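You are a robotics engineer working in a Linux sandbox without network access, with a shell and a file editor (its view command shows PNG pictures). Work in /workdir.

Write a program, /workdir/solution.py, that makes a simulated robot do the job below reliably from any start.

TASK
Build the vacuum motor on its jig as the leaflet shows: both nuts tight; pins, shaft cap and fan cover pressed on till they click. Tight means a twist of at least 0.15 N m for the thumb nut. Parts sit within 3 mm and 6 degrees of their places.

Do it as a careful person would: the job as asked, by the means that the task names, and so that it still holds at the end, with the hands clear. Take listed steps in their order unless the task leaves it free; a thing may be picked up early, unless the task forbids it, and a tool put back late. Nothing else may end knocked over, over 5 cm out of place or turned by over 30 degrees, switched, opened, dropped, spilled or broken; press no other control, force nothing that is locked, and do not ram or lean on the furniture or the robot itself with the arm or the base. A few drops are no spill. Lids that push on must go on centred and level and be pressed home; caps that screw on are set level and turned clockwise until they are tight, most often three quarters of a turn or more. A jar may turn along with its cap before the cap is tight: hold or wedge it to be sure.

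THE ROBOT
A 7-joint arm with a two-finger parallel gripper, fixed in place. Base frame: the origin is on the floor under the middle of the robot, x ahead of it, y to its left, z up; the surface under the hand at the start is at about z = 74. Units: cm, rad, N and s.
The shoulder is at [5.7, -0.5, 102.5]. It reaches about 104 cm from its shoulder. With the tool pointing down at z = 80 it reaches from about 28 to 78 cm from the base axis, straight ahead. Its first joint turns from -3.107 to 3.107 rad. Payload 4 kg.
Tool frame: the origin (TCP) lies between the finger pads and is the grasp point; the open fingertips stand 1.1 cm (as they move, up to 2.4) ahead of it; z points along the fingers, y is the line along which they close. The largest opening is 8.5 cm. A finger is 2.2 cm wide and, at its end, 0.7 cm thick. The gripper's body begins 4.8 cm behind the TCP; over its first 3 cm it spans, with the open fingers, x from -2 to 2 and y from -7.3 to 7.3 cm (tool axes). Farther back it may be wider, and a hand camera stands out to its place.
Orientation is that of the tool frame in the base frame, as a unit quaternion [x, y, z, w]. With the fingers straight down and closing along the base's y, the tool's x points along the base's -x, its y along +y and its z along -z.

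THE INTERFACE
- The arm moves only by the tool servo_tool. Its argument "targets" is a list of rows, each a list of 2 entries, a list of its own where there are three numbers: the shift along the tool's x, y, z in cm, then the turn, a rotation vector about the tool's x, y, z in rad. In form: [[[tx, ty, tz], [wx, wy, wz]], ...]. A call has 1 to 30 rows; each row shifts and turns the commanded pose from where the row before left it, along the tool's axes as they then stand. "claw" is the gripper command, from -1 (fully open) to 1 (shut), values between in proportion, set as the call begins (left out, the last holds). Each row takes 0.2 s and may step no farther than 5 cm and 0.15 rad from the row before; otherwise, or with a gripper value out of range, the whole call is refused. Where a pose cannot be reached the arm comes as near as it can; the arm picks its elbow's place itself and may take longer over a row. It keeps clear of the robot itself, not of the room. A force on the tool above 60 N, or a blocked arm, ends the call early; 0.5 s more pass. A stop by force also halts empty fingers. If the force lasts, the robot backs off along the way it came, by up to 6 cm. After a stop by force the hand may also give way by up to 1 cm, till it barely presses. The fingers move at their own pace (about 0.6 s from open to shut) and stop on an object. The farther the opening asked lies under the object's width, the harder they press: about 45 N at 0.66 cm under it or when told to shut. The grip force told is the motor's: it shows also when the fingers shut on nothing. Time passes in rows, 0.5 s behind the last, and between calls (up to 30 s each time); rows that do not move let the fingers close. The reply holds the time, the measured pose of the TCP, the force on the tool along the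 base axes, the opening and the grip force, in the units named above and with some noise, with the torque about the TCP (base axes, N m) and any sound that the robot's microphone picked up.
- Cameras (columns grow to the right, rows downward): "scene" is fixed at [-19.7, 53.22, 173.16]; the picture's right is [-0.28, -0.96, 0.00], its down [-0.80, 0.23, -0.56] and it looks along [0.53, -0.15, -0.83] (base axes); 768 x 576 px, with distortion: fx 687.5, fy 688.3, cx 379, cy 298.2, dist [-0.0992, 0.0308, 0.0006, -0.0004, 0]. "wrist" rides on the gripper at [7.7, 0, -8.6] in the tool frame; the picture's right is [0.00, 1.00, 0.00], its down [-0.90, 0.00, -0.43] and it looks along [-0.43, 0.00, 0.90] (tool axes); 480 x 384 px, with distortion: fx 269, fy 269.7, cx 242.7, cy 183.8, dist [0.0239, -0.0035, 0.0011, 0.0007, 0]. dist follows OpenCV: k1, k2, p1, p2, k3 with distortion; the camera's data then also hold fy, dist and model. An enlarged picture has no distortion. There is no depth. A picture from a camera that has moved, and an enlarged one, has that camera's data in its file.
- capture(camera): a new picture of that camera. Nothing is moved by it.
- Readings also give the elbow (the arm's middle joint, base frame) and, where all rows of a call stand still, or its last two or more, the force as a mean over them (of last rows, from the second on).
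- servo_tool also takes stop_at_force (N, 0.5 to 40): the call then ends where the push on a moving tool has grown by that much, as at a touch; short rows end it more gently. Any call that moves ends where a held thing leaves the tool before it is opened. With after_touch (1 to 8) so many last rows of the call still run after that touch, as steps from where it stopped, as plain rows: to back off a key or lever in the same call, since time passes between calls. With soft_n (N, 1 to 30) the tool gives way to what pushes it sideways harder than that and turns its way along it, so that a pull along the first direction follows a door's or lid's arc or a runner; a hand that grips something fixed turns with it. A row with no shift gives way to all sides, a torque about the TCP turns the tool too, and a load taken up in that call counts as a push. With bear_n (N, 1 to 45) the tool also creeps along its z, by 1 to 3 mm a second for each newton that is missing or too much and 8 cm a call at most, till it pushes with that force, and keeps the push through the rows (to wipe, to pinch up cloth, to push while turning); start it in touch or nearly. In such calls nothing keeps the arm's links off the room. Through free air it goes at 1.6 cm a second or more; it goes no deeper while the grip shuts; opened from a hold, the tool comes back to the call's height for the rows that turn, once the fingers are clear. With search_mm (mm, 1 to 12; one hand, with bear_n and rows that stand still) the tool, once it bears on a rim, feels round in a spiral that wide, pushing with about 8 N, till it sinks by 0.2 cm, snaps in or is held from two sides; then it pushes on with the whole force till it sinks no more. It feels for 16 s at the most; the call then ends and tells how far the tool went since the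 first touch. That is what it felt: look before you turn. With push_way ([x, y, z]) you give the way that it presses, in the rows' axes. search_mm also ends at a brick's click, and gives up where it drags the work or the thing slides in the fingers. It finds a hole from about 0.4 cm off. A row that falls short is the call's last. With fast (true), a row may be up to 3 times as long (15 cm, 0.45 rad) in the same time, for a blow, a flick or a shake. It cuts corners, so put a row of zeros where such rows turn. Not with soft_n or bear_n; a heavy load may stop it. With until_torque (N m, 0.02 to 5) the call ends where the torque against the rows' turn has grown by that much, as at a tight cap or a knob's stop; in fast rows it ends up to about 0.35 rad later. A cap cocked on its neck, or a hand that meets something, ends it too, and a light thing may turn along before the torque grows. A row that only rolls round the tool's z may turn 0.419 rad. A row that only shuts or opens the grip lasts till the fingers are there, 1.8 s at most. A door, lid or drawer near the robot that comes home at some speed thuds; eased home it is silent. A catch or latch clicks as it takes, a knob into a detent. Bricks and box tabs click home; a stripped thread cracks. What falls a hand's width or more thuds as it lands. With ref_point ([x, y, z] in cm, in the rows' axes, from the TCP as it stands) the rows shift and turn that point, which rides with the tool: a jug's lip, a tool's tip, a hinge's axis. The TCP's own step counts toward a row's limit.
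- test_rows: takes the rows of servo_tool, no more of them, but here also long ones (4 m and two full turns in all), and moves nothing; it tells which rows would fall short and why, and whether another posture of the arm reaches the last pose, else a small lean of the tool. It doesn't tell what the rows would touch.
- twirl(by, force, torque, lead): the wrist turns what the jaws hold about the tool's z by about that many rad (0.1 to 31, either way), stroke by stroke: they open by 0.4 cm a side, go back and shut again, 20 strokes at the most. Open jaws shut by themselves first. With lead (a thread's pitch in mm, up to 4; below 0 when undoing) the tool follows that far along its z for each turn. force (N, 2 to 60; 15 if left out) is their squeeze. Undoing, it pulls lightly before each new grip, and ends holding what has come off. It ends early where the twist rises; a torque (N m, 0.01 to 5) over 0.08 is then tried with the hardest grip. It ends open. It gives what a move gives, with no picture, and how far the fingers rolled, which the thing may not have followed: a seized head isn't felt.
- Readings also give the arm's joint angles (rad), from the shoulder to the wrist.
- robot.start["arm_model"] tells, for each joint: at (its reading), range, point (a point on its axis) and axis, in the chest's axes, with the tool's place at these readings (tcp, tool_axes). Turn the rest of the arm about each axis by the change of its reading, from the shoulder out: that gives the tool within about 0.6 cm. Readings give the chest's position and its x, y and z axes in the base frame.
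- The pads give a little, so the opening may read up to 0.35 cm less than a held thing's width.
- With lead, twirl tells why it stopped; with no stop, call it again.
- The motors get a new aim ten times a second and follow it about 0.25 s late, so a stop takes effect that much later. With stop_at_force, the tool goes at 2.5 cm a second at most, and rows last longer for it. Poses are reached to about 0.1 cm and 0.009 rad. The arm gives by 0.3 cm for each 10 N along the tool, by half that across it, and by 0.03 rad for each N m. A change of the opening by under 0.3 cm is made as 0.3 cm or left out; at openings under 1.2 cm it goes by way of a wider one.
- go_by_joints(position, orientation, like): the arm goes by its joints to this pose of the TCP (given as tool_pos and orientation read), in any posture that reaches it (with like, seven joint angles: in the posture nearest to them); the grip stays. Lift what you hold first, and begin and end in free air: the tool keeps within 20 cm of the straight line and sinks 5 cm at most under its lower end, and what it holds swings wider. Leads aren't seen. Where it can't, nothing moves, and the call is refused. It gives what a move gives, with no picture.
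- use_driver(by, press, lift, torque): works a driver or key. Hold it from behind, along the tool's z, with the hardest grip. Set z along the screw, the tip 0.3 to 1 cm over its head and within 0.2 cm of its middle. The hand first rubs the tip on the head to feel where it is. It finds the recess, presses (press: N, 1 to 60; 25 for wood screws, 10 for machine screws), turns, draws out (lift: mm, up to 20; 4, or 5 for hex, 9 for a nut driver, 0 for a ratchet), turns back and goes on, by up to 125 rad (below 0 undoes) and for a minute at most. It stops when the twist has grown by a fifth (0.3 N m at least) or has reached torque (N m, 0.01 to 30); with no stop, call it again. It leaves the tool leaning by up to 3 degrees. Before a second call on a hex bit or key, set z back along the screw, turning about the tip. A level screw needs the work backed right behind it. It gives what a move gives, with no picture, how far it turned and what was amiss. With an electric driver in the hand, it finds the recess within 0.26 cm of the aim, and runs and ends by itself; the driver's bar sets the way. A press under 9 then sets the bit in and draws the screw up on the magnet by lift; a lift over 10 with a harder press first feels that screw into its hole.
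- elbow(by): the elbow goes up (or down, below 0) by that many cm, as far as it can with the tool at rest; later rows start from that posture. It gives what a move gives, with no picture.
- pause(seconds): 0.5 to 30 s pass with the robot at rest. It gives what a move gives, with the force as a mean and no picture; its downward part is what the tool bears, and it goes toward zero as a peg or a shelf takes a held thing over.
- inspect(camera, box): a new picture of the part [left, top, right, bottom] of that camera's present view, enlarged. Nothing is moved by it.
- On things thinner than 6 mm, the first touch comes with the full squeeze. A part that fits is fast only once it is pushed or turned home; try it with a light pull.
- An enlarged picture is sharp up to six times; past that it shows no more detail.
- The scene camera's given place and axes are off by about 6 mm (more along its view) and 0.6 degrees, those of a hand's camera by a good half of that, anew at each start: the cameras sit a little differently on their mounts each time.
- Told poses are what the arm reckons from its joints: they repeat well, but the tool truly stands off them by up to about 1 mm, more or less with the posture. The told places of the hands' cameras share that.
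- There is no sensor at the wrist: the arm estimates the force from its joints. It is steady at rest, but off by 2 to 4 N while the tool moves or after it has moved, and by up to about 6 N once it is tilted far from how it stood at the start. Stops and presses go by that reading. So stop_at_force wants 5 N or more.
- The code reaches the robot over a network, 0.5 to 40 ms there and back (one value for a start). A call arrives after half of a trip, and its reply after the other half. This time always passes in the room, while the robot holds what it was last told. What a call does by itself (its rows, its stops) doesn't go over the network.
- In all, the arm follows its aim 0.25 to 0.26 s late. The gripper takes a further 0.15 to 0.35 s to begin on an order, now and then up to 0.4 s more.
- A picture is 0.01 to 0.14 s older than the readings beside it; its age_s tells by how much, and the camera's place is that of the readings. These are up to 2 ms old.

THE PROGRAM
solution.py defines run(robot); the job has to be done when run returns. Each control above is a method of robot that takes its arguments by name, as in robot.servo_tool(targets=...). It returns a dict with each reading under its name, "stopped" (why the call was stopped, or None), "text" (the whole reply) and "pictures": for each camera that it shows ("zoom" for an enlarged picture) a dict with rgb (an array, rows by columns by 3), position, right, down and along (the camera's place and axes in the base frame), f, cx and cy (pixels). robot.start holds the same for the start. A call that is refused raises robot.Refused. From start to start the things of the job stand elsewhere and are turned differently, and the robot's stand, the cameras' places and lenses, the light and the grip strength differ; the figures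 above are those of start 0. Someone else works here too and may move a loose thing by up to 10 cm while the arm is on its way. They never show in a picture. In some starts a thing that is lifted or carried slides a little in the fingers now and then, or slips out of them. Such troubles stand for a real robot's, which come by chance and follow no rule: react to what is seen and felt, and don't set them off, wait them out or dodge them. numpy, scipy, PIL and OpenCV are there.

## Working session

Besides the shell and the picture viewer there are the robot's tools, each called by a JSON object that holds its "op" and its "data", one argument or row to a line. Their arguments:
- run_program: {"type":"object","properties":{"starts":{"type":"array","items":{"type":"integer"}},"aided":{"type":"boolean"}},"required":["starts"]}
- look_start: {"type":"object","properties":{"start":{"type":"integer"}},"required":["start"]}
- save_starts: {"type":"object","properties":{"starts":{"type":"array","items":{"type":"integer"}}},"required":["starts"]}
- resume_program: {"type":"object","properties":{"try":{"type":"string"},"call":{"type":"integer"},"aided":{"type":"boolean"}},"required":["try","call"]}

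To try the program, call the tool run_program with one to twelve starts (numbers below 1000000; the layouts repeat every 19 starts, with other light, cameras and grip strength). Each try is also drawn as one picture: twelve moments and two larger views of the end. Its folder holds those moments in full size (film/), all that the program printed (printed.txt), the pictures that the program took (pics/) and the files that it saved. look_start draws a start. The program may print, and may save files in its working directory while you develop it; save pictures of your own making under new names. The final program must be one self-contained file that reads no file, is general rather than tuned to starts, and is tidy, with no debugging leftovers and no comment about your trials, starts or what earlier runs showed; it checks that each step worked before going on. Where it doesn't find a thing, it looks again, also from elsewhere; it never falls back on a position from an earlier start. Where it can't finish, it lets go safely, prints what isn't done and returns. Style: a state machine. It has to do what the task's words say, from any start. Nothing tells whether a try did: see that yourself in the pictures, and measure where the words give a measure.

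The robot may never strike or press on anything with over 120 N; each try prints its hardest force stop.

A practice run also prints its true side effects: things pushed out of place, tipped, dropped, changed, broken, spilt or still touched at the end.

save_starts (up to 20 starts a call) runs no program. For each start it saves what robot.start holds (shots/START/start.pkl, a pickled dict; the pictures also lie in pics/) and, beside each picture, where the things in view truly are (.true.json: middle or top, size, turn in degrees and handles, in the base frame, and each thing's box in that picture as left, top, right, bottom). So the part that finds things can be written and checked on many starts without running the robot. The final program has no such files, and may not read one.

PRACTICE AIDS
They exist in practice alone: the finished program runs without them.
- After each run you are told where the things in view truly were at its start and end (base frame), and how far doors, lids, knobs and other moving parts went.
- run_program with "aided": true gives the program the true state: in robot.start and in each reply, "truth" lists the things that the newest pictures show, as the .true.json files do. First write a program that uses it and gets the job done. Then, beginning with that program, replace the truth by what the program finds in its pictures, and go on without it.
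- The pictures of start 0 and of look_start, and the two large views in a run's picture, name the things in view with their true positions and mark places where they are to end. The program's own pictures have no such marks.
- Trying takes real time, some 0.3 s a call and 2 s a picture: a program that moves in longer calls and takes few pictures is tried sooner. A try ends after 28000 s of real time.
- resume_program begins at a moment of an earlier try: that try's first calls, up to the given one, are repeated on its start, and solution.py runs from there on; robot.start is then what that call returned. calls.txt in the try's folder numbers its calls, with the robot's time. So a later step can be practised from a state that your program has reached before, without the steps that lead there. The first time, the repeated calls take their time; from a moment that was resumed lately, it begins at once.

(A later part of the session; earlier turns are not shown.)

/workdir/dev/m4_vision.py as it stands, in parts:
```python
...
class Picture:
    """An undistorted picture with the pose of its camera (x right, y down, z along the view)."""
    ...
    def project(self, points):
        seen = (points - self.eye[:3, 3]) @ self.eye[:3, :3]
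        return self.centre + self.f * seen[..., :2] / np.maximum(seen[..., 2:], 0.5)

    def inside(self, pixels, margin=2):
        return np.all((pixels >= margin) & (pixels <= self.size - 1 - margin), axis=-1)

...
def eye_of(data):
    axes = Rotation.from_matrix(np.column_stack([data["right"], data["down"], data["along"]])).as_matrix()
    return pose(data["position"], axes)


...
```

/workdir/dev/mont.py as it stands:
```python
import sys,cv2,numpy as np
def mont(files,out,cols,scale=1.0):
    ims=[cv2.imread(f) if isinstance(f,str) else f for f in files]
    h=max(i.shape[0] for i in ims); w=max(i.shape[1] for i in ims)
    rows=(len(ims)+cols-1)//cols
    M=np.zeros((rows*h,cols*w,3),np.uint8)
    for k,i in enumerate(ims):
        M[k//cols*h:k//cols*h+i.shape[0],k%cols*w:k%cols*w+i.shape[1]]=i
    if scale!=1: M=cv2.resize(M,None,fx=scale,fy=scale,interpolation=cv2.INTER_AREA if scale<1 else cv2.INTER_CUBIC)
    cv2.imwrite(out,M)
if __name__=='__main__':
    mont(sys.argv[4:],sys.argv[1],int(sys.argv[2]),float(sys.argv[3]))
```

```bash
cd /workdir/dev; cat m3_parts.py; cat x1.py; cat util.py
```

```text
from m2_shapes import *


# ---------------------------------------------------------------- the things on the bench

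UPRIGHT, LYING, INVERTED = np.eye(4), spin(Y, np.pi / 2), spin(Y, np.pi)


class Kind:
    """A thing's shape, with its origin on its axis at its foot as the leaflet shows it.

    solids: what it is made of. paint: colour patches on it. edges: what a picture shows of it.
    barrels: its cylinders whose straight outlines show. period: the turn about z after which it looks the same
    (0 for a round thing). rests: the ways in which it may lie, the usual one first.
    """

    def __init__(self, name, solids, edges, paint=(), barrels=(), period=0.0, rests=(UPRIGHT,)):
        self.name, self.solids, self.paint, self.period = name, list(solids), list(paint), period
        self.edges = np.vstack(edges)
        self.barrels = [self.solids[k] for k in barrels]
        self.skin = np.vstack([solid.skin() for solid in self.solids])
        self.middle = (self.skin.min(0) + self.skin.max(0)) / 2
        self.radius = np.linalg.norm(self.skin - self.middle, axis=1).max()
        self.height = self.skin[:, 2].max()
        self.rests = [self.settled(rest) for rest in rests]

    def settled(self, rest):
        """The rest's pose over a floor at z = 0, with the thing's middle above the origin."""
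        x, y, _ = carry(rest, self.middle)
        return shift(-x, -y, -carry(rest, self.skin)[:, 2].min()) @ rest

    def outline(self, eye):
        return np.vstack([self.edges] + [flanks(barrel, eye) for barrel in self.barrels])


def hole(radius, z, at=(0.0, 0.0)):
    return Round(radius, z - 0.1, z + 0.01, "dark", at=at)


PLATE_TOP = 1.5
JIG_PIN = np.array([3.1, -2.9])
ROD = np.array([0.0, 3.5])
PIN_HOLE = np.array([4.7, 0.0])
SCREWS = [(a * 7.8, b * 5.3) for a in (-1, 1) for b in (-1, 1)]
VENTS = [4.7 * level(a)[:2] for a in np.radians([-45, -15, 15, 45])]
SOCKET = np.array([4.71, 0.0])
SIDES = (-1, 1)

JIG = Kind(
    "jig",
    [Box((-9, 9), (-6.5, 6.5), (0, PLATE_TOP), "pale", 0.6)]
    + [Round(0.28, PLATE_TOP, 2.7, at=s * JIG_PIN) for s in SIDES],
    [rectangle((-8.98, 8.98), (-6.48, 6.48), 1.42, 1.0)] + [circle(0.2, PLATE_TOP, at, 12) for at in SCREWS],
    barrels=(1, 2), period=np.pi)

STAND = Kind(
    "stand",
    [Box((-7, 7), (-2.2, 2.2), (0, 3.15), "grey", 0.3), Box((-8, 8), (-2.2, 2.2), (0, 0.3), None, 0.3)],
    [rectangle((-7, 7), (-2.19, 2.19), 3.15, 0.4), circle(1.25, 3.13, SOCKET, 40),
     circle(0.22, 3.13, (-5.6, 0), 14), circle(0.22, 3.13, (-1.2, 0), 14)],
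    paint=[hole(1.2, 3.15, SOCKET)], period=2 * np.pi)

LEAFLET = Kind(
    "leaflet",
    [Box((-21.1, 21.1), (0, 30), (-0.2, 0), "pale")],
    [rectangle((-21.1, 21.1), (0, 30), 0)] + [line((-20, y, 0), (20, y, 0)) for y in (0.8, 9.5, 18.3, 27.0)],
    period=2 * np.pi, rests=(spin(X, np.radians(60)),))

FRAME = Kind(
    "end frame",
    [Round(0.24, 5.2, 11.6, at=s * ROD) for s in SIDES] + [Round(0.5, 0.6, 5.2, at=s * ROD) for s in SIDES]
    + [Box((s * 2.2, s * 5.5), (-1.04, 1.04), (0, 4.16), "dim") for s in SIDES]
    + [Box((-5.68, 5.68), (-4.58, 4.58), (0, 0.6), "dim", 2.9), Round(1.75, 0, 1.52, "dim", bore=1.32)],
    [both_ways([line((-2.7, 4.58, 0.6), (2.7, 4.58, 0.6), 12), circle(0.313, 0.6, JIG_PIN),
                circle(0.675, 0.6, (2.9, 2.7)), rectangle((2.21, 5.51), (-1.04, 1.04), 4.16),
                circle(0.23, 4.16, PIN_HOLE, 12), circle(0.5, 5.2, ROD, 12), circle(0.145, 11.7, ROD, 8)]),
     circle(1.757, 1.52), circle(1.327, 1.52)],
    barrels=(0, 1, 2, 3), period=np.pi)

BEARING = Kind(
    "bearing",
    [Round(1.235, 0, 0.8, "pale", bore=0.41)],
    [circle(radius, z, count=32) for radius, z in ((1.075, 0.81), (0.656, 0.81), (0.417, 0.72), (1.235, 0.76))],
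    paint=[Round(1.075, -0.01, 0.81, "red", bore=0.656), Round(0.4, 0.1, 0.7, "dark")])

STATOR = Kind(
    "stator",
    [Box((-2.9, 2.9), (-4.15, 4.15), (0.8, 3.76), "grey", 1.7), Round(2.9, 0, 4.6, bore=2.2, at=(0, 0))],
    [both_ways([line((2.9, -2.3, 3.77), (2.9, 2.3, 3.77), 14), line((-1, 4.15, 3.77), (1, 4.15, 3.77), 8),
                circle(1.7, 3.77, (1.2, 2.45), 8, (0.2, 1.4)), circle(1.7, 3.77, (-1.2, 2.45), 8, (1.75, 2.95)),
                circle(0.286, 3.73, ROD), circle(2.15, 3.73, count=10, arc=(-0.4, 0.4))])],
    paint=[Round(2.1, 3.7, 3.8, "dark")]
    + [Round(0.35, 4.0, 4.62, "copper", at=s * 2.58 * level(a)[:2]) for s in SIDES for a in np.linspace(0.8, 2.34, 9)],
    period=np.pi)

ROTOR = Kind(
    "rotor",
    [Round(0.4, 0, 1.18, "pale"), Round(1.19, 1.38, 3.33, "copper"), Round(1.98, 4.55, 7.5, "grey"),
     Round(0.6, 8.9, 9.55, "pale"), Round(0.4, 9.55, 13.8, "pale"), Round(0.6, 1.18, 1.38),
     Round(1.1, 3.33, 4.55, "copper", top_radius=1.75), Round(1.8, 7.5, 8.6, "copper", top_radius=1.5),
     Round(1.5, 8.6, 8.9, top_radius=0.7)],
    [circle(0.36, 0, count=14), circle(1.19, 1.42), circle(1.19, 3.33), circle(1.98, 4.55), circle(1.98, 7.5),
     circle(0.6, 9.55, count=14), circle(0.36, 13.83, count=14)],
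    barrels=(0, 1, 2, 3, 4), rests=(LYING,))

HOLDER = Kind(
    "brush holder",
    [Box((-2.7, 0.93), (-0.7, 0.7), (0, 1.4), "brass"), Box((0.93, 2.39), (-1, 1), (0, 1.37), "dark", 0.15),
     Box((-3.41, -2.7), (-0.5, 0.5), (0.2, 1.2), "dim")],
    [rectangle((-2.7, 0.935), (-0.7, 0.7), 1.41, 0.1), rectangle((0.935, 2.39), (-0.995, 0.995), 1.37, 0.2),
     rectangle((-3.41, -2.7), (-0.5, 0.5), 1.2, 0.1), circle(0.267, 1.38)],
    paint=[hole(0.3, 1.4)], period=2 * np.pi)

PIN = Kind(
    "lock pin",
    [Round(0.59, 1.5, 2.59, "red"), Round(0.197, 0.15, 1.5, "red"), Round(0.05, 0, 0.15, "red", top_radius=0.197)],
    [circle(0.59, 1.5), circle(0.55, 2.59), circle(0.08, 0, count=8)],
    barrels=(0, 1), rests=(LYING,))

BRACKET = Kind(
    "fan bracket",
    [Round(6.39, 1.59, 1.78, "grey"), Round(5.91, 1.78, 2.08, "grey", bore=0.69),
     Round(1.77, 2.08, 2.94, "grey", bore=1.32), Box((-2.9, 2.9), (-4.2, 4.2), (0, 1.59), None, 1.7)],
    [circle(6.395, 1.78), circle(1.773, 2.95), circle(1.322, 2.9), circle(0.69, 2.3),
     both_ways([circle(0.272, 2.09, ROD, 14)] + [circle(0.371, 2.09, at, 12) for at in VENTS])],
    paint=[hole(0.65, 2.3)] + [Round(0.37, 2.0, 2.1, "hole", at=s * at) for s in SIDES for at in VENTS],
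    period=np.pi)

NUT = Kind(
    "thumb nut",
    [Round(1.07, 0.8, 1.65, "brass", bore=0.27), Round(0.61, 0, 0.8, "brass", bore=0.27)],
    [circle(1.072, 1.64, count=32), circle(0.273, 1.64), circle(0.613, 0)],
    paint=[Round(0.27, 0.05, 1.6, "dark")], barrels=(0, 1))

SPACER = Kind(
    "spacer",
    [Round(0.85, 0, 0.95, "brass", bore=0.42)],
    [circle(0.85, 0.94, count=32), circle(0.425, 0.93), circle(0.85, 0.05)],
    paint=[Round(0.42, 0.1, 0.9, "dark")], barrels=(0,))

IMPELLER = Kind(
    "impeller",
    [Round(5.49, 0, 1.0, "pale", bore=1.53), Round(1.78, 1.0, 2.11, bore=1.53), Round(1.53, 0, 0.25, bore=0.42)],
    [circle(5.49, 1.01), circle(1.533, 2.11, count=40), circle(1.78, 2.11), circle(0.42, 0.22)],
    paint=[hole(0.42, 0.25)])

COLLAR = Kind(
    "collar",
    [Round(0.74, 0.17, 0.87, "pale", bore=0.42), Round(1.19, 0, 0.17, "pale", bore=0.42)],
    [circle(1.194, 0.16, count=32), circle(0.428, 0.86), circle(0.73, 0.86)],
    paint=[Round(0.42, 0.1, 0.8, "dark")], barrels=(0,))

CAP = Kind(
    "shaft cap",
    [Round(0.7, 0, 1.8, "orange"), Round(0.7, 1.8, 2.0, "orange", top_radius=0.51)],
    [circle(0.698, 0), circle(0.42, 0), circle(0.51, 2.0), circle(0.698, 1.8)],
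    barrels=(0,), rests=(LYING,))

COVER = Kind(
    "fan cover",
    [Round(6.3, 0, 3.45, bore=2.0), Round(6.15, 3.45, 4.25, "pale", bore=2.0, top_radius=2.3),
     Round(2.17, 4.2, 5.47, bore=1.98)],
    [circle(6.25, 3.5), circle(1.983, 5.5, count=48), circle(2.17, 5.45)],
    paint=[hole(1.6, 5.0)])

SEAL = Kind(
    "inlet seal",
    [Round(2.89, 0.05, 0.92, "blue", bore=2.24)],
    [circle(2.894, 0.9), circle(2.242, 0.9), circle(2.894, 0.12), circle(2.242, 0.12)])
import sys,pickle; sys.path.insert(0,'/workdir/dev')
from m1_geometry import *
SH=np.array([6,0,102.5])
class B:
    def __init__(s,robot):
        s.r=robot; s.take(robot.start); s.cmd=s.T.copy(); s.pics=[]
    def take(s,r):
        s.last=r; s.T=pose(r['tool_pos'],Rotation.from_quat(r['orientation']).as_matrix()); return r
    def home(s):
        s.take(s.r.go_by_joints(position=[45,15,108],orientation=Rotation.from_matrix(hand_axes(0.37)).as_quat().tolist(),like=[0.37,0.3,0,1.5,0,1.3,0])); s.cmd=pose([45,15,108],hand_axes(0.37))
    def split(s,T):
        lean=between(-Z,T[:3,2]); az=heading(T[:3,3]-SH)
        return Rotation.from_matrix(lean).as_rotvec(), az+wrap(heading(lean.T@T[:3,0])-az)
    def go(s,G,**kw):
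        l0,y0=s.split(s.cmd); l1,y1=s.split(G)
        n=int(max(apart(s.cmd,G)/4.5,(np.linalg.norm(l1-l0)+abs(y1-y0))/0.14))+1
        rows=[];P=s.cmd
        for k in range(1,n+1):
            u=k/n; Q=pose(s.cmd[:3,3]*(1-u)+G[:3,3]*u,turn(l0*(1-u)+l1*u)@hand_axes(y0*(1-u)+y1*u))
            d=step_of(inverse(P)@Q); rows.append([d[:3].tolist(),d[3:].tolist()]); P=Q
        rows.append([[0,0,0],[0,0,0]])
        for i in range(0,len(rows),30): r=s.take(s.r.servo_tool(targets=rows[i:i+30],**kw))
        s.cmd=G.copy()
        if r['stopped'] or apart(s.T,G)>0.4: print('short',r['stopped'],G[:3,3],r['tool_pos']); s.cmd=s.T.copy()
        return r
    def hop(s,G,z=100):
        A=s.cmd.copy(); 
        if A[2,3]<z: A[2,3]=z; s.go(A)
        A=G.copy(); A[2,3]=max(z,G[2,3]); s.go(A); s.go(G)
    def zoom(s,P,half,tag):
        v=np.array([[0,1,0],[-0.9021,0,-0.4316],[-0.4316,0,0.9021]])@(carry(inverse(s.T),P)-[7.7,0,-8.6]); u=242.7+269*v[0]/v[2]; w=183.8+269*v[1]/v[2]
        h=min(192,max(32,269*half/v[2])); u=np.clip(u,h*1.25,480-h*1.25); w=np.clip(w,h,384-h)
        pic=s.r.inspect(camera='wrist',box=[int(u-h*1.25),int(w-h),int(u+h*1.25),int(w+h)])['pictures']['zoom']
        pic.update(tag=tag,tool=s.T.copy(),q=s.last['joint angles']); s.pics.append(pic)
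    def view(s,P,R,dist,beta):
        return pose(np.array(P)-R@(np.array([7.7,0,-8.6])+dist*np.array([-np.sin(beta),0,np.cos(beta)])),R)
import numpy as np,cv2,json,pickle,glob,sys
from mont import mont
def proj(pic,P):
    v=(np.asarray(P,float)-pic['position'])@np.array([pic['right'],pic['down'],pic['along']]).T
    x,y=v[...,0]/v[...,2],v[...,1]/v[...,2]
    if 'dist' in pic:
        k1,k2,p1,p2,k3=pic['dist']; r=x*x+y*y; g=1+k1*r+k2*r*r
        x,y=x*g+2*p1*x*y+p2*(r+2*x*x),y*g+p1*(r+2*y*y)+2*p2*x*y
    return np.stack([pic['cx']+pic['f']*x,pic['cy']+pic.get('fy',pic['f'])*y],-1)
def ortho(pic,o,ex,ey,xr,yr,s,grid=1.0,gamma=1.0,pf=proj):
    xs=np.arange(xr[0],xr[1],1/s); ys=np.arange(yr[0],yr[1],1/s)
    P=np.asarray(o)+xs[None,:,None]*np.asarray(ex)+ys[:,None,None]*np.asarray(ey)
    uv=pf(pic,P).astype(np.float32)
    im=cv2.remap(np.ascontiguousarray(pic['rgb'][...,::-1]),uv[...,0],uv[...,1],cv2.INTER_CUBIC)
    im=(255*(im/255.)**gamma).astype(np.uint8)
    if grid:
        ov=im.copy()
        for x in np.arange(np.ceil(xr[0]/grid),xr[1]/grid)*grid:
            u=int(round((x-xr[0])*s)); cv2.line(ov,(u,0),(u,im.shape[0]),(0,255,255) if abs(x)>1e-6 else (0,0,255),1); cv2.putText(im,'%g'%x,(u+1,10),0,0.35,(255,0,255));cv2.putText(ov,'%g'%x,(u+1,10),0,0.35,(255,0,255))
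        for y in np.arange(np.ceil(yr[0]/grid),yr[1]/grid)*grid:
            u=int(round((y-yr[0])*s)); cv2.line(ov,(0,u),(im.shape[1],u),(0,255,255) if abs(y)>1e-6 else (0,0,255),1); cv2.putText(im,'%g'%y,(0,u-1),0,0.35,(255,0,255));cv2.putText(ov,'%g'%y,(0,u-1),0,0.35,(255,0,255))
        im=cv2.addWeighted(im,0.7,ov,0.3,0)
    return im
def last(): return sorted(glob.glob('/workdir/runs/*'))[-1]
```

View /workdir/start0/pics/000_scene.png

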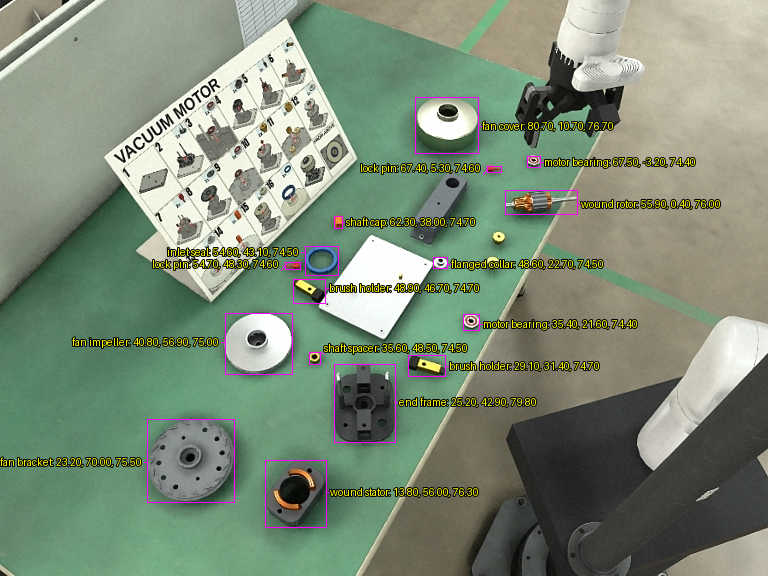

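```bash
cd /workdir; cat dev/meas.py dev/calib0.py dev/mont.py; ls runs/006_start1 shots/1 shots/1/pics; python3 -c "
import json,glob
f=sorted(glob.glob('shots/1/pics/*true.json'));print(f)
d=json.load(open(f[0]));print(type(d)); print(json.dumps(d)[:1800])"
```

```text
from util import *
from m4_vision import *
from scipy.optimize import least_squares
L=pickle.load(open('/workdir/runs/005_start0/pics.pkl','rb'))
try: DELTA=np.load('/workdir/dev/delta0.npy')
except Exception: DELTA=np.zeros(6)
def pics(tag,L=L,delta=None): return [Picture(p,eye_of(p)@nudge(DELTA if delta is None else delta)) for p in L if p['tag']==tag]
def orth(p,T,xr,yr,s,ex=X,ey=-Y,o=(0,0,0),**k):
    return ortho({'rgb':p.rgb},carry(T,o),T[:3,:3]@ex,T[:3,:3]@ey,xr,yr,s,pf=lambda _,P:p.project(P),**k)
def draw(p,T,E,sc=1,gamma=.8,vis=None):
    im=cv2.resize((255*(p.rgb[...,::-1]/255.)**gamma).astype(np.uint8),None,fx=sc,fy=sc,interpolation=cv2.INTER_CUBIC)
    for k,u in enumerate((p.project(carry(T,E[:,:3]))+.5)*sc-.5):
        if np.abs(u).max()<5000 and (vis is None or vis[k]): cv2.circle(im,(int(round(u[0]*8)),int(round(u[1]*8))),7,(255,0,255),-1,cv2.LINE_AA,3)
    return im
def fitdims(build,par,free,P,T0,pose_free=(0,1,5),reach=(6,4,3,2,2,1.5),perview=0.03,out='/tmp/v/a.png',cols=3,show=None,sc=1):
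    """build(par)->(solids,edges,cyls); per-view small shifts absorb arm error"""
    par=dict(par); x=np.concatenate([[par[k] for k in free],np.zeros(len(pose_free)),np.zeros(3*len(P))]); nf=len(free); npf=len(pose_free)
    def un(x):
        q=dict(par); q.update(zip(free,x[:nf])); d=np.zeros(6); d[list(pose_free)]=x[nf:nf+npf]
        T=pose(T0[:3,3]+d[:3],turn(d[3:])@T0[:3,:3]); return q,T,[pose(s)@T for s in x[nf+npf:].reshape(-1,3)]
    def edges(m,T,p):
        eye=carry(inverse(T),p.eye[:3,3]); return np.vstack([m[1]]+[flanks(c,eye) for c in m[2]]),eye
    for r in reach:
        q,T,Ts=un(x); m=build(q); obs=[]
        for p,Tv in zip(P,Ts):
            E,eye=edges(m,Tv,p); W=carry(Tv,E[:,:3]); u=p.project(W); n=p.normals(W,E[:,3:]@Tv[:3,:3].T)
            ok=in_sight(m[0],E[:,:3],eye)&p.inside(u,4); d,w=p.edge_offsets(u,n,r); obs.append((u+d[:,None]*n,n,w*ok,ok))
        def res(x):
            q,T,Ts=un(x); m=build(q)
            return np.concatenate([((p.project(carry(Tv,edges(m,Tv,p)[0][:,:3]))-o[0])*o[1]).sum(1)*np.sqrt(o[2]) for p,Tv,o in zip(P,Ts,obs)]+[x[nf+npf:]/perview*2,(x[:nf]-[par[k] for k in free])*1.0])
        x=least_squares(res,x,loss='cauchy',f_scale=r/3,max_nfev=8).x
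    q,T,Ts=un(x); m=build(q)
    print({k:round(float(q[k]),3) for k in free},'pos',T[:3,3].round(3),'yaw',np.degrees(heading(T[:3,0])).round(2),'views',np.abs(x[nf+npf:]).max().round(3))
    ims=[draw(p,Tv,edges(m,Tv,p)[0],sc,vis=o[3]) for p,Tv,o in zip(P,Ts,obs)]
    if show is not None: ims=[ims[i] for i in show]
    if out: mont(ims,out,cols)
    return q,T,ims
from meas import *
np.set_printoptions(suppress=True,precision=3,linewidth=160)
raw=[p for p in L if p['tag']=='jig']
P=pics('jig',delta=np.zeros(6))
T=pose([46.2,34.5,75.2])@spin(Z,np.radians(-45))@shift(-.35,.45)
S=carry(T,[[a*7.9,b*5.4,0] for a in(-1,1) for b in(-1,1)])
obs=[]
for i,p in enumerate(P):
    g=p.rgb.astype(float).mean(2)
    for j,s in enumerate(S):
        u=p.project(s); sc=p.f/np.linalg.norm(s-p.eye[:3,3])
        if not p.inside(u,12): continue
        dog=ndimage.gaussian_filter(g,.12*sc)-ndimage.grey_closing(ndimage.gaussian_filter(g,.6),size=int(.8*sc)|1)
        yy,xx=np.indices(g.shape); m=np.hypot(xx-u[0],yy-u[1])<.8*sc
        k=np.argmin(np.where(m,dog,0)); c=np.array([xx.flat[k],yy.flat[k]],float)
        for _ in range(3):
            m=np.hypot(xx-c[0],yy-c[1])<.36*sc; lo,hi=np.percentile(g[m],[10,90]); w=np.clip((hi-g)/(hi-lo)*1.6-.3,0,1)*m
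            c=np.array([(w*xx).sum(),(w*yy).sum()])/w.sum()
        obs.append((i,j,c))
def res(x,per=True):
    D=nudge(x[:6]); Sx=x[6:18].reshape(4,3); V=x[18:].reshape(-1,6); out=[]
    for i,j,c in obs:
        P[i].eye=eye_of(raw[i])@D
        P[i].eye=pose(P[i].eye[:3,3]+V[i,:3],turn(V[i,3:])@P[i].eye[:3,:3])
        out+=list((P[i].project(Sx[j])-c)/.15)
    return np.concatenate([out,(V/([.03]*3+[.001]*3)*(1 if per else 1000)).ravel()])
for per in(False,True):
    x=least_squares(res,np.concatenate([np.zeros(6),S.ravel(),np.zeros(6*len(P))]),args=(per,),loss='soft_l1').x
    r=res(x,per)[:2*len(obs)]*.15
    print(x[:6],'rms px',r.std(),len(obs)); Sx=x[6:18].reshape(4,3); print(Sx,Sx.mean(0),np.linalg.norm(Sx[0]-Sx[1]),np.linalg.norm(Sx[0]-Sx[2]),np.linalg.norm(Sx[3]-Sx[1]),np.linalg.norm(Sx[3]-Sx[2]))
    if per: print(x[18:].reshape(-1,6)*[1,1,1,10,10,10])
    else:
        for i in range(len(P)): print(i,np.array([r[2*k:2*k+2] for k,o in enumerate(obs) if o[0]==i]).ravel(),np.array(raw[i]['q']))
np.save('delta0.npy',x[:6])
print(np.array([step_of(inverse(p['tool'])@eye_of(p)) for p in L]).mean(0),np.array([step_of(inverse(p['tool'])@eye_of(p)) for p in L]).std(0))
import sys,cv2,numpy as np
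def mont(files,out,cols,scale=1.0):
    ims=[cv2.imread(f) if isinstance(f,str) else f for f in files]
    h=max(i.shape[0] for i in ims); w=max(i.shape[1] for i in ims)
    rows=(len(ims)+cols-1)//cols
    M=np.zeros((rows*h,cols*w,3),np.uint8)
    for k,i in enumerate(ims):
        M[k//cols*h:k//cols*h+i.shape[0],k%cols*w:k%cols*w+i.shape[1]]=i
    if scale!=1: M=cv2.resize(M,None,fx=scale,fy=scale,interpolation=cv2.INTER_AREA if scale<1 else cv2.INTER_CUBIC)
    cv2.imwrite(out,M)
if __name__=='__main__':
    mont(sys.argv[4:],sys.argv[1],int(sys.argv[2]),float(sys.argv[3]))
runs/006_start1:
calls.txt
film
film.png
pics
pics.pkl
printed.txt
solution.py

shots/1:
pics
start.pkl

shots/1/pics:
000_scene.json
000_scene.png
000_scene.true.json
000_wrist.json
000_wrist.png
000_wrist.true.json
['shots/1/pics/000_scene.true.json', 'shots/1/pics/000_wrist.true.json']
<class 'dict'>
{"time_s": 0.0, "things": [{"name": "end frame", "centre": [28.3, 40.0, 79.8], "size": [11.4, 9.2, 11.7], "yaw": -49.0, "tilt": 0, "foot_top_z": [74.0, 85.7], "box": [246, 158, 310, 240]}, {"name": "wound stator", "centre": [13.6, 50.6, 76.3], "size": [5.9, 8.4, 4.6], "yaw": -73.0, "tilt": 0, "foot_top_z": [74.0, 78.6], "box": [186, 136, 235, 173]}, {"name": "wound rotor", "centre": [56.9, 5.0, 76.0], "size": [3.9, 3.9, 13.9], "yaw": 34.0, "tilt": 90, "foot_top_z": [74.0, 77.9], "box": [396, 366, 446, 447]}, {"name": "fan bracket", "centre": [24.2, 69.9, 75.5], "size": [12.6, 12.6, 3.0], "yaw": 68.0, "tilt": 0, "foot_top_z": [74.0, 77.0], "box": [258, 86, 296, 114]}, {"name": "shaft spacer", "centre": [76.8, 3.4, 74.5], "size": [1.6, 1.6, 1.0], "yaw": -178.0, "tilt": 0, "foot_top_z": [74.0, 75.0], "box": [546, 427, 559, 440]}, {"name": "fan impeller", "centre": [47.4, 51.4, 75.0], "size": [10.8, 10.8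, 2.1], "yaw": 56.0, "tilt": 0, "foot_top_z": [74.0, 76.1], "box": [361, 150, 419, 197]}, {"name": "flanged collar", "centre": [36.2, 31.6, 74.5], "size": [2.3, 2.3, 0.9], "yaw": -143.0, "tilt": 0, "foot_top_z": [74.0, 74.9], "box": [305, 247, 319, 259]}, {"name": "inlet seal", "centre": [59.9, 36.0, 74.5], "size": [5.7, 5.7, 1.0], "yaw": -165.0, "tilt": 0, "foot_top_z": [74.0, 75.0], "box": [435, 230, 469, 260]}, {"name": "motor bearing", "centre": [35.7, 24.6, 74.4], "size": [2.5, 2.5, 0.8], "yaw": -170.0, "tilt": 0, "foot_top_z": [74.0, 74.8], "box": [295, 278, 311, 294]}, {"name": "brush holder", "centre": [42.3, 27.4, 74.7], "size": [5.8, 2.0, 1.4], "yaw": -48.0, "tilt": 0, "foot_top_z": [74.0, 75.4], "box": [333, 260, 359, 291]}, {"name": "motor bearing", "centre": [44.7, 19.5, 74.4], "size": [2.5, 2.5, 0.8], "yaw": 39.0, "tilt": 0, "foot_top_z": [74.0, 74.8], "box": [
```

{"op": "run_program", "data": {
  "starts": [10,11,12,13,14,15,16,17,18],
  "aided": true
}}

```text
start 10: the program ran to its end; ended at 29 s after 33 calls; force stops 0; side effects: none; picture: runs/007_start10/film.png
truly, at the start (base frame, cm): end frame middle [57.3, 39.7, 79.8], turned 94.0 degrees; wound stator middle [60.1, 59.0, 76.3], turned 24.0 degrees; wound rotor middle [51.4, -20.6, 76.0], turned 23.0 degrees; fan bracket middle [78.1, 51.6, 75.5], turned -76.0 degrees; shaft spacer middle [47.6, 24.6, 74.5], turned -169.0 degrees; fan impeller middle [74.9, 34.6, 75.0], turned -49.0 degrees; flanged collar middle [72.6, -1.9, 74.5], turned -142.0 degrees; inlet seal middle [81.8, -6.6, 74.5], turned 12.0 degrees; motor bearing middle [70.2, -13.7, 74.4], turned 158.0 degrees; brush holder middle [75.5, 6.1, 74.7], turned -10.0 degrees; motor bearing middle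 [52.2, 25.6, 74.4], turned -162.0 degrees; brush holder middle [55.8, -1.4, 74.7], turned -59.0 degrees; shaft cap middle [59.1, 24.1, 74.7], turned -65.0 degrees; fan cover middle [72.9, -27.3, 76.7], turned 137.0 degrees; lock pin middle [68.7, 18.4, 76.0], turned -124.0 degrees; lock pin middle [83.0, 24.0, 74.6], turned -152.0 degrees
truly, at the end (base frame, cm): end frame middle [57.3, 39.7, 79.8], turned 94.0 degrees; wound stator middle [60.1, 59.0, 76.3], turned 24.0 degrees; wound rotor middle [51.4, -20.6, 76.0], turned 23.0 degrees; fan bracket middle [78.1, 51.6, 75.5], turned -76.0 degrees; shaft spacer middle [47.6, 24.6, 74.5], turned -169.0 degrees; fan impeller middle [74.9, 34.6, 75.0], turned -49.0 degrees; flanged collar middle [72.6, -1.9, 74.5], turned -142.0 degrees; inlet seal middle [81.8, -6.6, 74.5], turned 12.0 degrees; motor bearing middle [70.2, -13.7, 74.4], turned 158.0 degrees; brush holder middle [75.5, 6.1, 74.7], turned -10.0 degrees; motor bearing middle [52.2, 25.6, 74.4], turned -162.0 degrees; brush holder middle [55.8, -1.4, 74.7], turned -59.0 degrees; shaft cap middle [59.1, 24.1, 74.7], turned -65.0 degrees; fan cover middle [72.9, -27.3, 76.7], turned 137.0 degrees; lock pin middle [68.7, 18.4, 76.0], turned -124.0 degrees; lock pin middle [83.0, 24.0, 74.6], turned -152.0 degrees

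start 11: the program ran to its end; ended at 28 s after 33 calls; force stops 0; side effects: none; picture: runs/007_start11/film.png
truly, at the start (base frame, cm): end frame middle [16.5, 47.2, 79.8], turned 147.0 degrees; wound stator middle [6.6, 62.7, 76.3], turned 60.0 degrees; wound rotor middle [50.3, 13.7, 76.0], turned 143.0 degrees; fan bracket middle [25.2, 66.5, 75.5], turned 64.0 degrees; shaft spacer middle [61.5, 5.6, 74.5], turned 82.0 degrees; fan impeller middle [42.7, 51.1, 75.0], turned 136.0 degrees; flanged collar middle [69.1, 2.6, 74.5], turned -134.0 degrees; inlet seal middle [66.5, 29.4, 74.5], turned 38.0 degrees; motor bearing middle [71.4, 16.3, 74.4], turned 11.0 degrees; brush holder middle [40.9, 19.7, 74.7], turned -10.0 degrees; motor bearing middle [49.4, 22.7, 74.4], turned -84.0 degrees; brush holder middle [58.2, -1.7, 74.7], turned 142.0 degrees; shaft cap middle [33.6, 32.4, 74.7], turned -32.0 degrees; fan cover middle [85.2, 12.5, 76.7], turned 0.0 degrees; lock pin middle [49.9, 30.3, 76.0], turned 69.0 degrees; lock pin middle [68.3, 11.2, 74.6], turned -102.0 degrees
truly, at the end (base frame, cm): end frame middle [16.5, 47.2, 79.8], turned 147.0 degrees; wound stator middle [6.6, 62.7, 76.3], turned 60.0 degrees; wound rotor middle [50.3, 13.7, 76.0], turned 143.0 degrees; fan bracket middle [25.2, 66.5, 75.5], turned 64.0 degrees; shaft spacer middle [61.5, 5.6, 74.5], turned 82.0 degrees; fan impeller middle [42.7, 51.1, 75.0], turned 136.0 degrees; flanged collar middle [69.1, 2.6, 74.5], turned -134.0 degrees; inlet seal middle [66.5, 29.4, 74.5], turned 38.0 degrees; motor bearing middle [71.4, 16.3, 74.4], turned 11.0 degrees; brush holder middle [40.9, 19.7, 74.7], turned -10.0 degrees; motor bearing middle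 [49.4, 22.7, 74.4], turned -84.0 degrees; brush holder middle [58.2, -1.7, 74.7], turned 142.0 degrees; shaft cap middle [33.6, 32.4, 74.7], turned -32.0 degrees; fan cover middle [85.2, 12.5, 76.7], turned 0.0 degrees; lock pin middle [49.9, 30.3, 76.0], turned 69.0 degrees; lock pin middle [68.3, 11.2, 74.6], turned -102.0 degrees

start 12: the program ran to its end; ended at 29 s after 33 calls; force stops 0; side effects: none; picture: runs/007_start12/film.png
truly, at the start (base frame, cm): end frame middle [34.2, 30.3, 79.8], turned -177.0 degrees; wound stator middle [16.2, 39.5, 76.3], turned 40.0 degrees; wound rotor middle [75.1, 20.9, 76.0], turned 70.0 degrees; fan bracket middle [29.7, 61.7, 75.5], turned -154.0 degrees; shaft spacer middle [43.9, 23.7, 74.5], turned -111.0 degrees; fan impeller middle [47.0, 53.0, 75.0], turned -83.0 degrees; flanged collar middle [67.5, 2.8, 74.5], turned -86.0 degrees; inlet seal middle [66.4, 21.7, 74.5], turned 75.0 degrees; motor bearing middle [54.6, 2.7, 74.4], turned 60.0 degrees; brush holder middle [49.8, 13.5, 74.7], turned -21.0 degrees; motor bearing middle [68.8, -9.3, 74.4], turned 174.0 degrees; brush holder middle [58.4, 38.6, 74.7], turned -180.0 degrees; shaft cap middle [57.8, 14.2, 74.7], turned 26.0 degrees; fan cover middle [98.6, 17.3, 76.7], turned 29.0 degrees; lock pin middle [60.1, -5.9, 74.6], turned 88.0 degrees; lock pin middle [55.8, 27.8, 76.0], turned 176.0 degrees
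truly, at the end (base frame, cm): end frame middle [34.2, 30.3, 79.8], turned -177.0 degrees; wound stator middle [16.2, 39.5, 76.3], turned 40.0 degrees; wound rotor middle [75.1, 20.9, 76.0], turned 70.0 degrees; fan bracket middle [29.7, 61.7, 75.5], turned -154.0 degrees; shaft spacer middle [43.9, 23.7, 74.5], turned -111.0 degrees; fan impeller middle [47.0, 53.0, 75.0], turned -83.0 degrees; flanged collar middle [67.5, 2.8, 74.5], turned -86.0 degrees; inlet seal middle [66.4, 21.7, 74.5], turned 75.0 degrees; motor bearing middle [54.6, 2.7, 74.4], turned 60.0 degrees; brush holder middle [49.8, 13.5, 74.7], turned -21.0 degrees; motor bearing middle [68.8, -9.3, 74.4], turned 174.0 degrees; brush holder middle [58.4, 38.6, 74.7], turned -180.0 degrees; shaft cap middle [57.8, 14.2, 74.7], turned 26.0 degrees; fan cover middle [98.6, 17.3, 76.7], turned 29.0 degrees; lock pin middle [60.1, -5.9, 74.6], turned 88.0 degrees; lock pin middle [55.8, 27.8, 76.0], turned 176.0 degrees

start 13: the program ran to its end; ended at 27 s after 33 calls; force stops 0; side effects: none; picture: runs/007_start13/film.png
truly, at the start (base frame, cm): end frame middle [37.8, 27.8, 79.8], turned -114.0 degrees; wound stator middle [30.0, 39.8, 76.3], turned 170.0 degrees; wound rotor middle [82.6, 14.9, 76.0], turned -116.0 degrees; fan bracket middle [44.0, 61.2, 75.5], turned 100.0 degrees; shaft spacer middle [54.1, 4.0, 74.5], turned -18.0 degrees; fan impeller middle [48.5, 42.5, 75.0], turned -49.0 degrees; flanged collar middle [65.1, 17.0, 74.5], turned -157.0 degrees; inlet seal middle [69.2, 25.6, 74.5], turned -148.0 degrees; motor bearing middle [74.9, -2.6, 74.4], turned 33.0 degrees; brush holder middle [45.3, 16.7, 74.7], turned 74.0 degrees; motor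 bearing middle [92.8, 6.8, 74.4], turned -59.0 degrees; brush holder middle [64.8, 34.9, 74.7], turned 167.0 degrees; shaft cap middle [58.5, 8.9, 74.7], turned 63.0 degrees; fan cover middle [90.5, -9.6, 76.7], turned 81.0 degrees; lock pin middle [61.2, 5.6, 74.6], turned -79.0 degrees; lock pin middle [57.5, 22.9, 76.0], turned 72.0 degrees
truly, at the end (base frame, cm): end frame middle [37.8, 27.8, 79.8], turned -114.0 degrees; wound stator middle [30.0, 39.8, 76.3], turned 170.0 degrees; wound rotor middle [82.6, 14.9, 76.0], turned -116.0 degrees; fan bracket middle [44.0, 61.2, 75.5], turned 100.0 degrees; fan impeller middle [48.5, 42.5, 75.0], turned -49.0 degrees; inlet seal middle [69.2, 25.6, 74.5], turned -148.0 degrees; motor bearing middle [74.9, -2.6, 74.4], turned 33.0 degrees; motor bearing middle [92.8, 6.8, 74.4], turned -59.0 degrees; brush holder middle [64.8, 34.9, 74.7], turned 167.0 degrees; fan cover middle [90.5, -9.6, 76.7], turned 81.0 degrees; thumb nut middle [73.1, 31.0, 74.9], turned 81.0 degrees

start 14: the program ran to its end; ended at 28 s after 33 calls; force stops 0; side effects: none; picture: runs/007_start14/film.png
truly, at the start (base frame, cm): end frame middle [34.1, 24.2, 79.8], turned 61.0 degrees; wound stator middle [25.0, 33.6, 76.3], turned 126.0 degrees; wound rotor middle [44.1, 13.7, 76.0], turned 125.0 degrees; fan bracket middle [32.2, 54.6, 75.5], turned 171.0 degrees; shaft spacer middle [53.0, -4.2, 74.5], turned -103.0 degrees; fan impeller middle [45.3, 40.6, 75.0], turned -18.0 degrees; flanged collar middle [61.2, 31.5, 74.5], turned -16.0 degrees; inlet seal middle [73.7, 13.9, 74.5], turned -18.0 degrees; motor bearing middle [87.3, 16.9, 74.4], turned -99.0 degrees; brush holder middle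 [57.3, 7.0, 74.7], turned 21.0 degrees; motor bearing middle [65.1, 26.8, 74.4], turned 0.0 degrees; brush holder middle [56.8, 36.1, 74.7], turned -147.0 degrees; shaft cap middle [69.9, -10.0, 74.7], turned -86.0 degrees; fan cover middle [81.7, -20.5, 76.7], turned -52.0 degrees; lock pin middle [67.8, -14.2, 74.6], turned -157.0 degrees; lock pin middle [85.7, 8.8, 74.6], turned 97.0 degrees
truly, at the end (base frame, cm): end frame middle [34.1, 24.2, 79.8], turned 61.0 degrees; wound stator middle [25.0, 33.6, 76.3], turned 126.0 degrees; wound rotor middle [44.1, 13.7, 76.0], turned 125.0 degrees; fan bracket middle [32.2, 54.6, 75.5], turned 171.0 degrees; shaft spacer middle [53.0, -4.2, 74.5], turned -103.0 degrees; fan impeller middle [45.3, 40.6, 75.0], turned -18.0 degrees; flanged collar middle [61.2, 31.5, 74.5], turned -16.0 degrees; inlet seal middle [73.7, 13.9, 74.5], turned -18.0 degrees; motor bearing middle [87.3, 16.9, 74.4], turned -99.0 degrees; brush holder middle [57.3, 7.0, 74.7], turned 21.0 degrees; motor bearing middle [65.1, 26.8, 74.4], turned 0.0 degrees; brush holder middle [56.8, 36.1, 74.7], turned -147.0 degrees; shaft cap middle [69.9, -10.0, 74.7], turned -86.0 degrees; fan cover middle [81.7, -20.5, 76.7], turned -52.0 degrees; lock pin middle [67.8, -14.2, 74.6], turned -157.0 degrees; lock pin middle [85.7, 8.8, 74.6], turned 97.0 degrees

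start 15: the program ran to its end; ended at 27 s after 33 calls; force stops 0; side effects: none; picture: runs/007_start15/film.png
truly, at the start (base frame, cm): end frame middle [36.9, 32.5, 79.8], turned 118.0 degrees; wound stator middle [21.9, 41.3, 76.3], turned -176.0 degrees; wound rotor middle [60.7, 33.3, 76.0], turned 23.0 degrees; fan bracket middle [36.7, 65.3, 75.5], turned -62.0 degrees; shaft spacer middle [68.6, 1.9, 74.5], turned -118.0 degrees; fan impeller middle [43.0, 46.8, 75.0], turned 121.0 degrees; flanged collar middle [45.3, 24.5, 74.5], turned -57.0 degrees; inlet seal middle [54.1, 13.8, 74.5], turned 139.0 degrees; motor bearing middle [78.5, -9.5, 74.4], turned -5.0 degrees; brush holder middle [48.4, 10.6, 74.7], turned 145.0 degrees; motor bearing middle [68.3, 26.3, 74.4], turned -53.0 degrees; brush holder middle [61.5, 41.0, 74.7], turned 150.0 degrees; shaft cap middle [65.6, 22.1, 74.7], turned -35.0 degrees; fan cover middle [85.5, 4.1, 76.7], turned -121.0 degrees; lock pin middle [90.8, 16.6, 74.6], turned -49.0 degrees; lock pin middle [48.4, 16.5, 74.6], turned -13.0 degrees
truly, at the end (base frame, cm): end frame middle [36.9, 32.5, 79.8], turned 118.0 degrees; wound stator middle [21.9, 41.3, 76.3], turned -176.0 degrees; fan bracket middle [36.7, 65.3, 75.5], turned -62.0 degrees; fan impeller middle [43.0, 46.8, 75.0], turned 121.0 degrees; motor bearing middle [78.5, -9.5, 74.4], turned -5.0 degrees; brush holder middle [48.4, 10.6, 74.7], turned 145.0 degrees; fan cover middle [85.5, 4.1, 76.7], turned -121.0 degrees; lock pin middle [90.8, 16.6, 74.6], turned -49.0 degrees; thumb nut middle [54.6, 5.2, 74.9], turned 176.0 degrees

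start 16: the program ran to its end; ended at 28 s after 33 calls; force stops 0; side effects: none; picture: runs/007_start16/film.png
truly, at the start (base frame, cm): end frame middle [35.2, 27.8, 79.8], turned 118.0 degrees; wound stator middle [26.5, 46.1, 76.3], turned -27.0 degrees; wound rotor middle [88.5, -9.5, 76.0], turned 92.0 degrees; fan bracket middle [42.6, 49.8, 75.5], turned -131.0 degrees; shaft spacer middle [73.3, 17.0, 74.5], turned 99.0 degrees; fan impeller middle [51.4, 36.8, 75.0], turned 45.0 degrees; flanged collar middle [78.4, -13.0, 74.5], turned -48.0 degrees; inlet seal middle [88.4, -0.7, 74.5], turned 67.0 degrees; motor bearing middle [75.4, -9.7, 74.4], turned -104.0 degrees; brush holder middle [52.6, 10.1, 74.7], turned -23.0 degrees; motor bearing middle [77.8, 25.2, 74.4], turned -97.0 degrees; brush holder middle [44.2, 19.9, 74.7], turned 93.0 degrees; shaft cap middle [63.3, -2.3, 74.7], turned 45.0 degrees; fan cover middle [100.1, 13.0, 76.7], turned 179.0 degrees; lock pin middle [76.5, -3.2, 74.6], turned 79.0 degrees; lock pin middle [71.1, 26.4, 74.6], turned 178.0 degrees
truly, at the end (base frame, cm): end frame middle [35.2, 27.8, 79.8], turned 118.0 degrees; wound stator middle [26.5, 46.1, 76.3], turned -27.0 degrees; wound rotor middle [88.5, -9.5, 76.0], turned 92.0 degrees; fan bracket middle [42.6, 49.8, 75.5], turned -131.0 degrees; shaft spacer middle [73.3, 17.0, 74.5], turned 99.0 degrees; fan impeller middle [51.4, 36.8, 75.0], turned 45.0 degrees; flanged collar middle [78.4, -13.0, 74.5], turned -48.0 degrees; inlet seal middle [88.4, -0.7, 74.5], turned 67.0 degrees; motor bearing middle [75.4, -9.7, 74.4], turned -104.0 degrees; brush holder middle [52.6, 10.1, 74.7], turned -23.0 degrees; motor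 bearing middle [77.8, 25.2, 74.4], turned -97.0 degrees; brush holder middle [44.2, 19.9, 74.7], turned 93.0 degrees; shaft cap middle [63.3, -2.3, 74.7], turned 45.0 degrees; fan cover middle [100.1, 13.0, 76.7], turned 179.0 degrees; lock pin middle [76.5, -3.2, 74.6], turned 79.0 degrees; lock pin middle [71.1, 26.4, 74.6], turned 178.0 degrees

start 17: the program ran to its end; ended at 28 s after 33 calls; force stops 0; side effects: none; picture: runs/007_start17/film.png
truly, at the start (base frame, cm): end frame middle [21.6, 41.0, 79.8], turned -34.0 degrees; wound stator middle [8.5, 53.2, 76.3], turned 43.0 degrees; wound rotor middle [60.9, 33.2, 76.0], turned -79.0 degrees; fan bracket middle [30.3, 69.3, 75.5], turned 108.0 degrees; shaft spacer middle [27.3, 33.4, 74.5], turned 45.0 degrees; fan impeller middle [39.7, 52.4, 75.0], turned 146.0 degrees; flanged collar middle [43.4, 13.5, 74.5], turned -30.0 degrees; inlet seal middle [71.0, -7.2, 74.5], turned 30.0 degrees; motor bearing middle [63.3, 2.7, 74.4], turned 82.0 degrees; brush holder middle [39.5, 23.8, 74.7], turned -166.0 degrees; motor bearing middle [49.7, 48.0, 74.4], turned 139.0 degrees; brush holder middle [49.7, 23.5, 74.7], turned -160.0 degrees; shaft cap middle [55.3, 6.6, 74.7], turned -12.0 degrees; fan cover middle [82.1, 21.5, 76.7], turned 36.0 degrees; lock pin middle [66.8, 30.2, 74.6], turned -25.0 degrees; lock pin middle [32.3, 35.7, 74.6], turned -111.0 degrees
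truly, at the end (base frame, cm): end frame middle [21.6, 41.0, 79.8], turned -34.0 degrees; wound stator middle [8.5, 53.2, 76.3], turned 43.0 degrees; wound rotor middle [60.9, 33.2, 76.0], turned -79.0 degrees; fan bracket middle [30.3, 69.3, 75.5], turned 108.0 degrees; shaft spacer middle [27.3, 33.4, 74.5], turned 45.0 degrees; fan impeller middle [39.7, 52.4, 75.0], turned 146.0 degrees; flanged collar middle [43.4, 13.5, 74.5], turned -30.0 degrees; inlet seal middle [71.0, -7.2, 74.5], turned 30.0 degrees; brush holder middle [39.5, 23.8, 74.7], turned -166.0 degrees; brush holder middle [49.7, 23.5, 74.7], turned -160.0 degrees; shaft cap middle [55.3, 6.6, 74.7], turned -12.0 degrees; fan cover middle [82.1, 21.5, 76.7], turned 36.0 degrees; lock pin middle [66.8, 30.2, 74.6], turned -25.0 degrees; lock pin middle [32.3, 35.7, 74.6], turned -111.0 degrees; thumb nut middle [65.4, 28.1, 74.9], turned 175.0 degrees; thumb nut middle [53.1, 11.7, 74.9], turned -146.0 degrees

start 18: the program ran to its end; ended at 29 s after 33 calls; force stops 0; side effects: none; picture: runs/007_start18/film.png
truly, at the start (base frame, cm): end frame middle [38.3, 32.1, 79.8], turned -145.0 degrees; wound stator middle [22.4, 53.4, 76.3], turned 147.0 degrees; wound rotor middle [48.6, 5.0, 76.0], turned 156.0 degrees; fan bracket middle [41.6, 61.0, 75.5], turned -43.0 degrees; shaft spacer middle [59.0, 34.3, 74.5], turned -43.0 degrees; fan impeller middle [48.8, 42.1, 75.0], turned -55.0 degrees; flanged collar middle [61.4, 9.9, 74.5], turned -14.0 degrees; inlet seal middle [83.5, 13.0, 74.5], turned 134.0 degrees; motor bearing middle [41.4, 20.7, 74.4], turned -101.0 degrees; brush holder middle [64.2, 31.8, 74.7], turned -116.0 degrees; motor bearing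 middle [43.9, 13.3, 74.4], turned -91.0 degrees; brush holder middle [62.2, -1.4, 74.7], turned -128.0 degrees; shaft cap middle [73.9, 24.1, 74.7], turned -125.0 degrees; fan cover middle [97.6, 8.3, 76.7], turned -116.0 degrees; lock pin middle [66.8, 26.7, 74.6], turned 177.0 degrees; lock pin middle [55.2, 4.9, 74.6], turned -50.0 degrees
truly, at the end (base frame, cm): end frame middle [38.3, 32.1, 79.8], turned -145.0 degrees; wound stator middle [22.4, 53.4, 76.3], turned 147.0 degrees; wound rotor middle [48.6, 5.0, 76.0], turned 156.0 degrees; fan bracket middle [41.6, 61.0, 75.5], turned -43.0 degrees; shaft spacer middle [59.0, 34.3, 74.5], turned -43.0 degrees; fan impeller middle [48.8, 42.1, 75.0], turned -55.0 degrees; flanged collar middle [61.4, 9.9, 74.5], turned -14.0 degrees; inlet seal middle [83.5, 13.0, 74.5], turned 134.0 degrees; motor bearing middle [41.4, 20.7, 74.4], turned -101.0 degrees; brush holder middle [64.2, 31.8, 74.7], turned -116.0 degrees; motor bearing middle [43.9, 13.3, 74.4], turned -91.0 degrees; brush holder middle [62.2, -1.4, 74.7], turned -128.0 degrees; shaft cap middle [73.9, 24.1, 74.7], turned -125.0 degrees; fan cover middle [97.6, 8.3, 76.7], turned -116.0 degrees; lock pin middle [66.8, 26.7, 74.6], turned 177.0 degrees; lock pin middle [55.2, 4.9, 74.6], turned -50.0 degrees
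```

```bash
cd /workdir; mkdir -p /tmp/v; rm -f /tmp/v/*.png; cat > dev/sv.py <<'E'
import sys; sys.path.insert(0,'/workdir/dev')
from util import *
from m4_vision import *
def load(s):
    f=glob.glob(f'/workdir/runs/00[67]_start{s}/pics.pkl')[0]
    return pickle.load(open(f,'rb'))
def truth(s):
    return json.load(open(f'/workdir/shots/{s}/pics/000_scene.true.json'))['things']
if __name__=='__main__':
    for s in map(int,sys.argv[1:]):
        pics,start,sc=load(s)
        xs=np.arange(-10,120,.15); ys=np.arange(95,-45,-.15)
        P=np.stack(np.broadcast_arrays(xs[None],ys[:,None],74.5),-1)
        best=np.zeros(P.shape[:2]); im=np.zeros(P.shape,np.uint8)
        for d in pics:
            p=Picture(d,eye_of(d)); u=p.project(P); ok=p.inside(u)&(((P-p.eye[:3,3])@p.eye[:3,2])>1)
            v=P-p.eye[:3,3]; w=ok*(-v[...,2]/np.linalg.norm(v,axis=-1))
            m=w>best; best[m]=w[m]; im[m]=cv2.remap(p.rgb,u.astype(np.float32),None,cv2.INTER_LINEAR)[m]
        cv2.imwrite(f'/tmp/v/m{s}.png',im[...,::-1])
        mont([d['rgb'][...,::-1] for d in pics],f'/tmp/v/p{s}.png',5,.5)
E
python3 dev/sv.py 16 3
```

```text
(no output)
```

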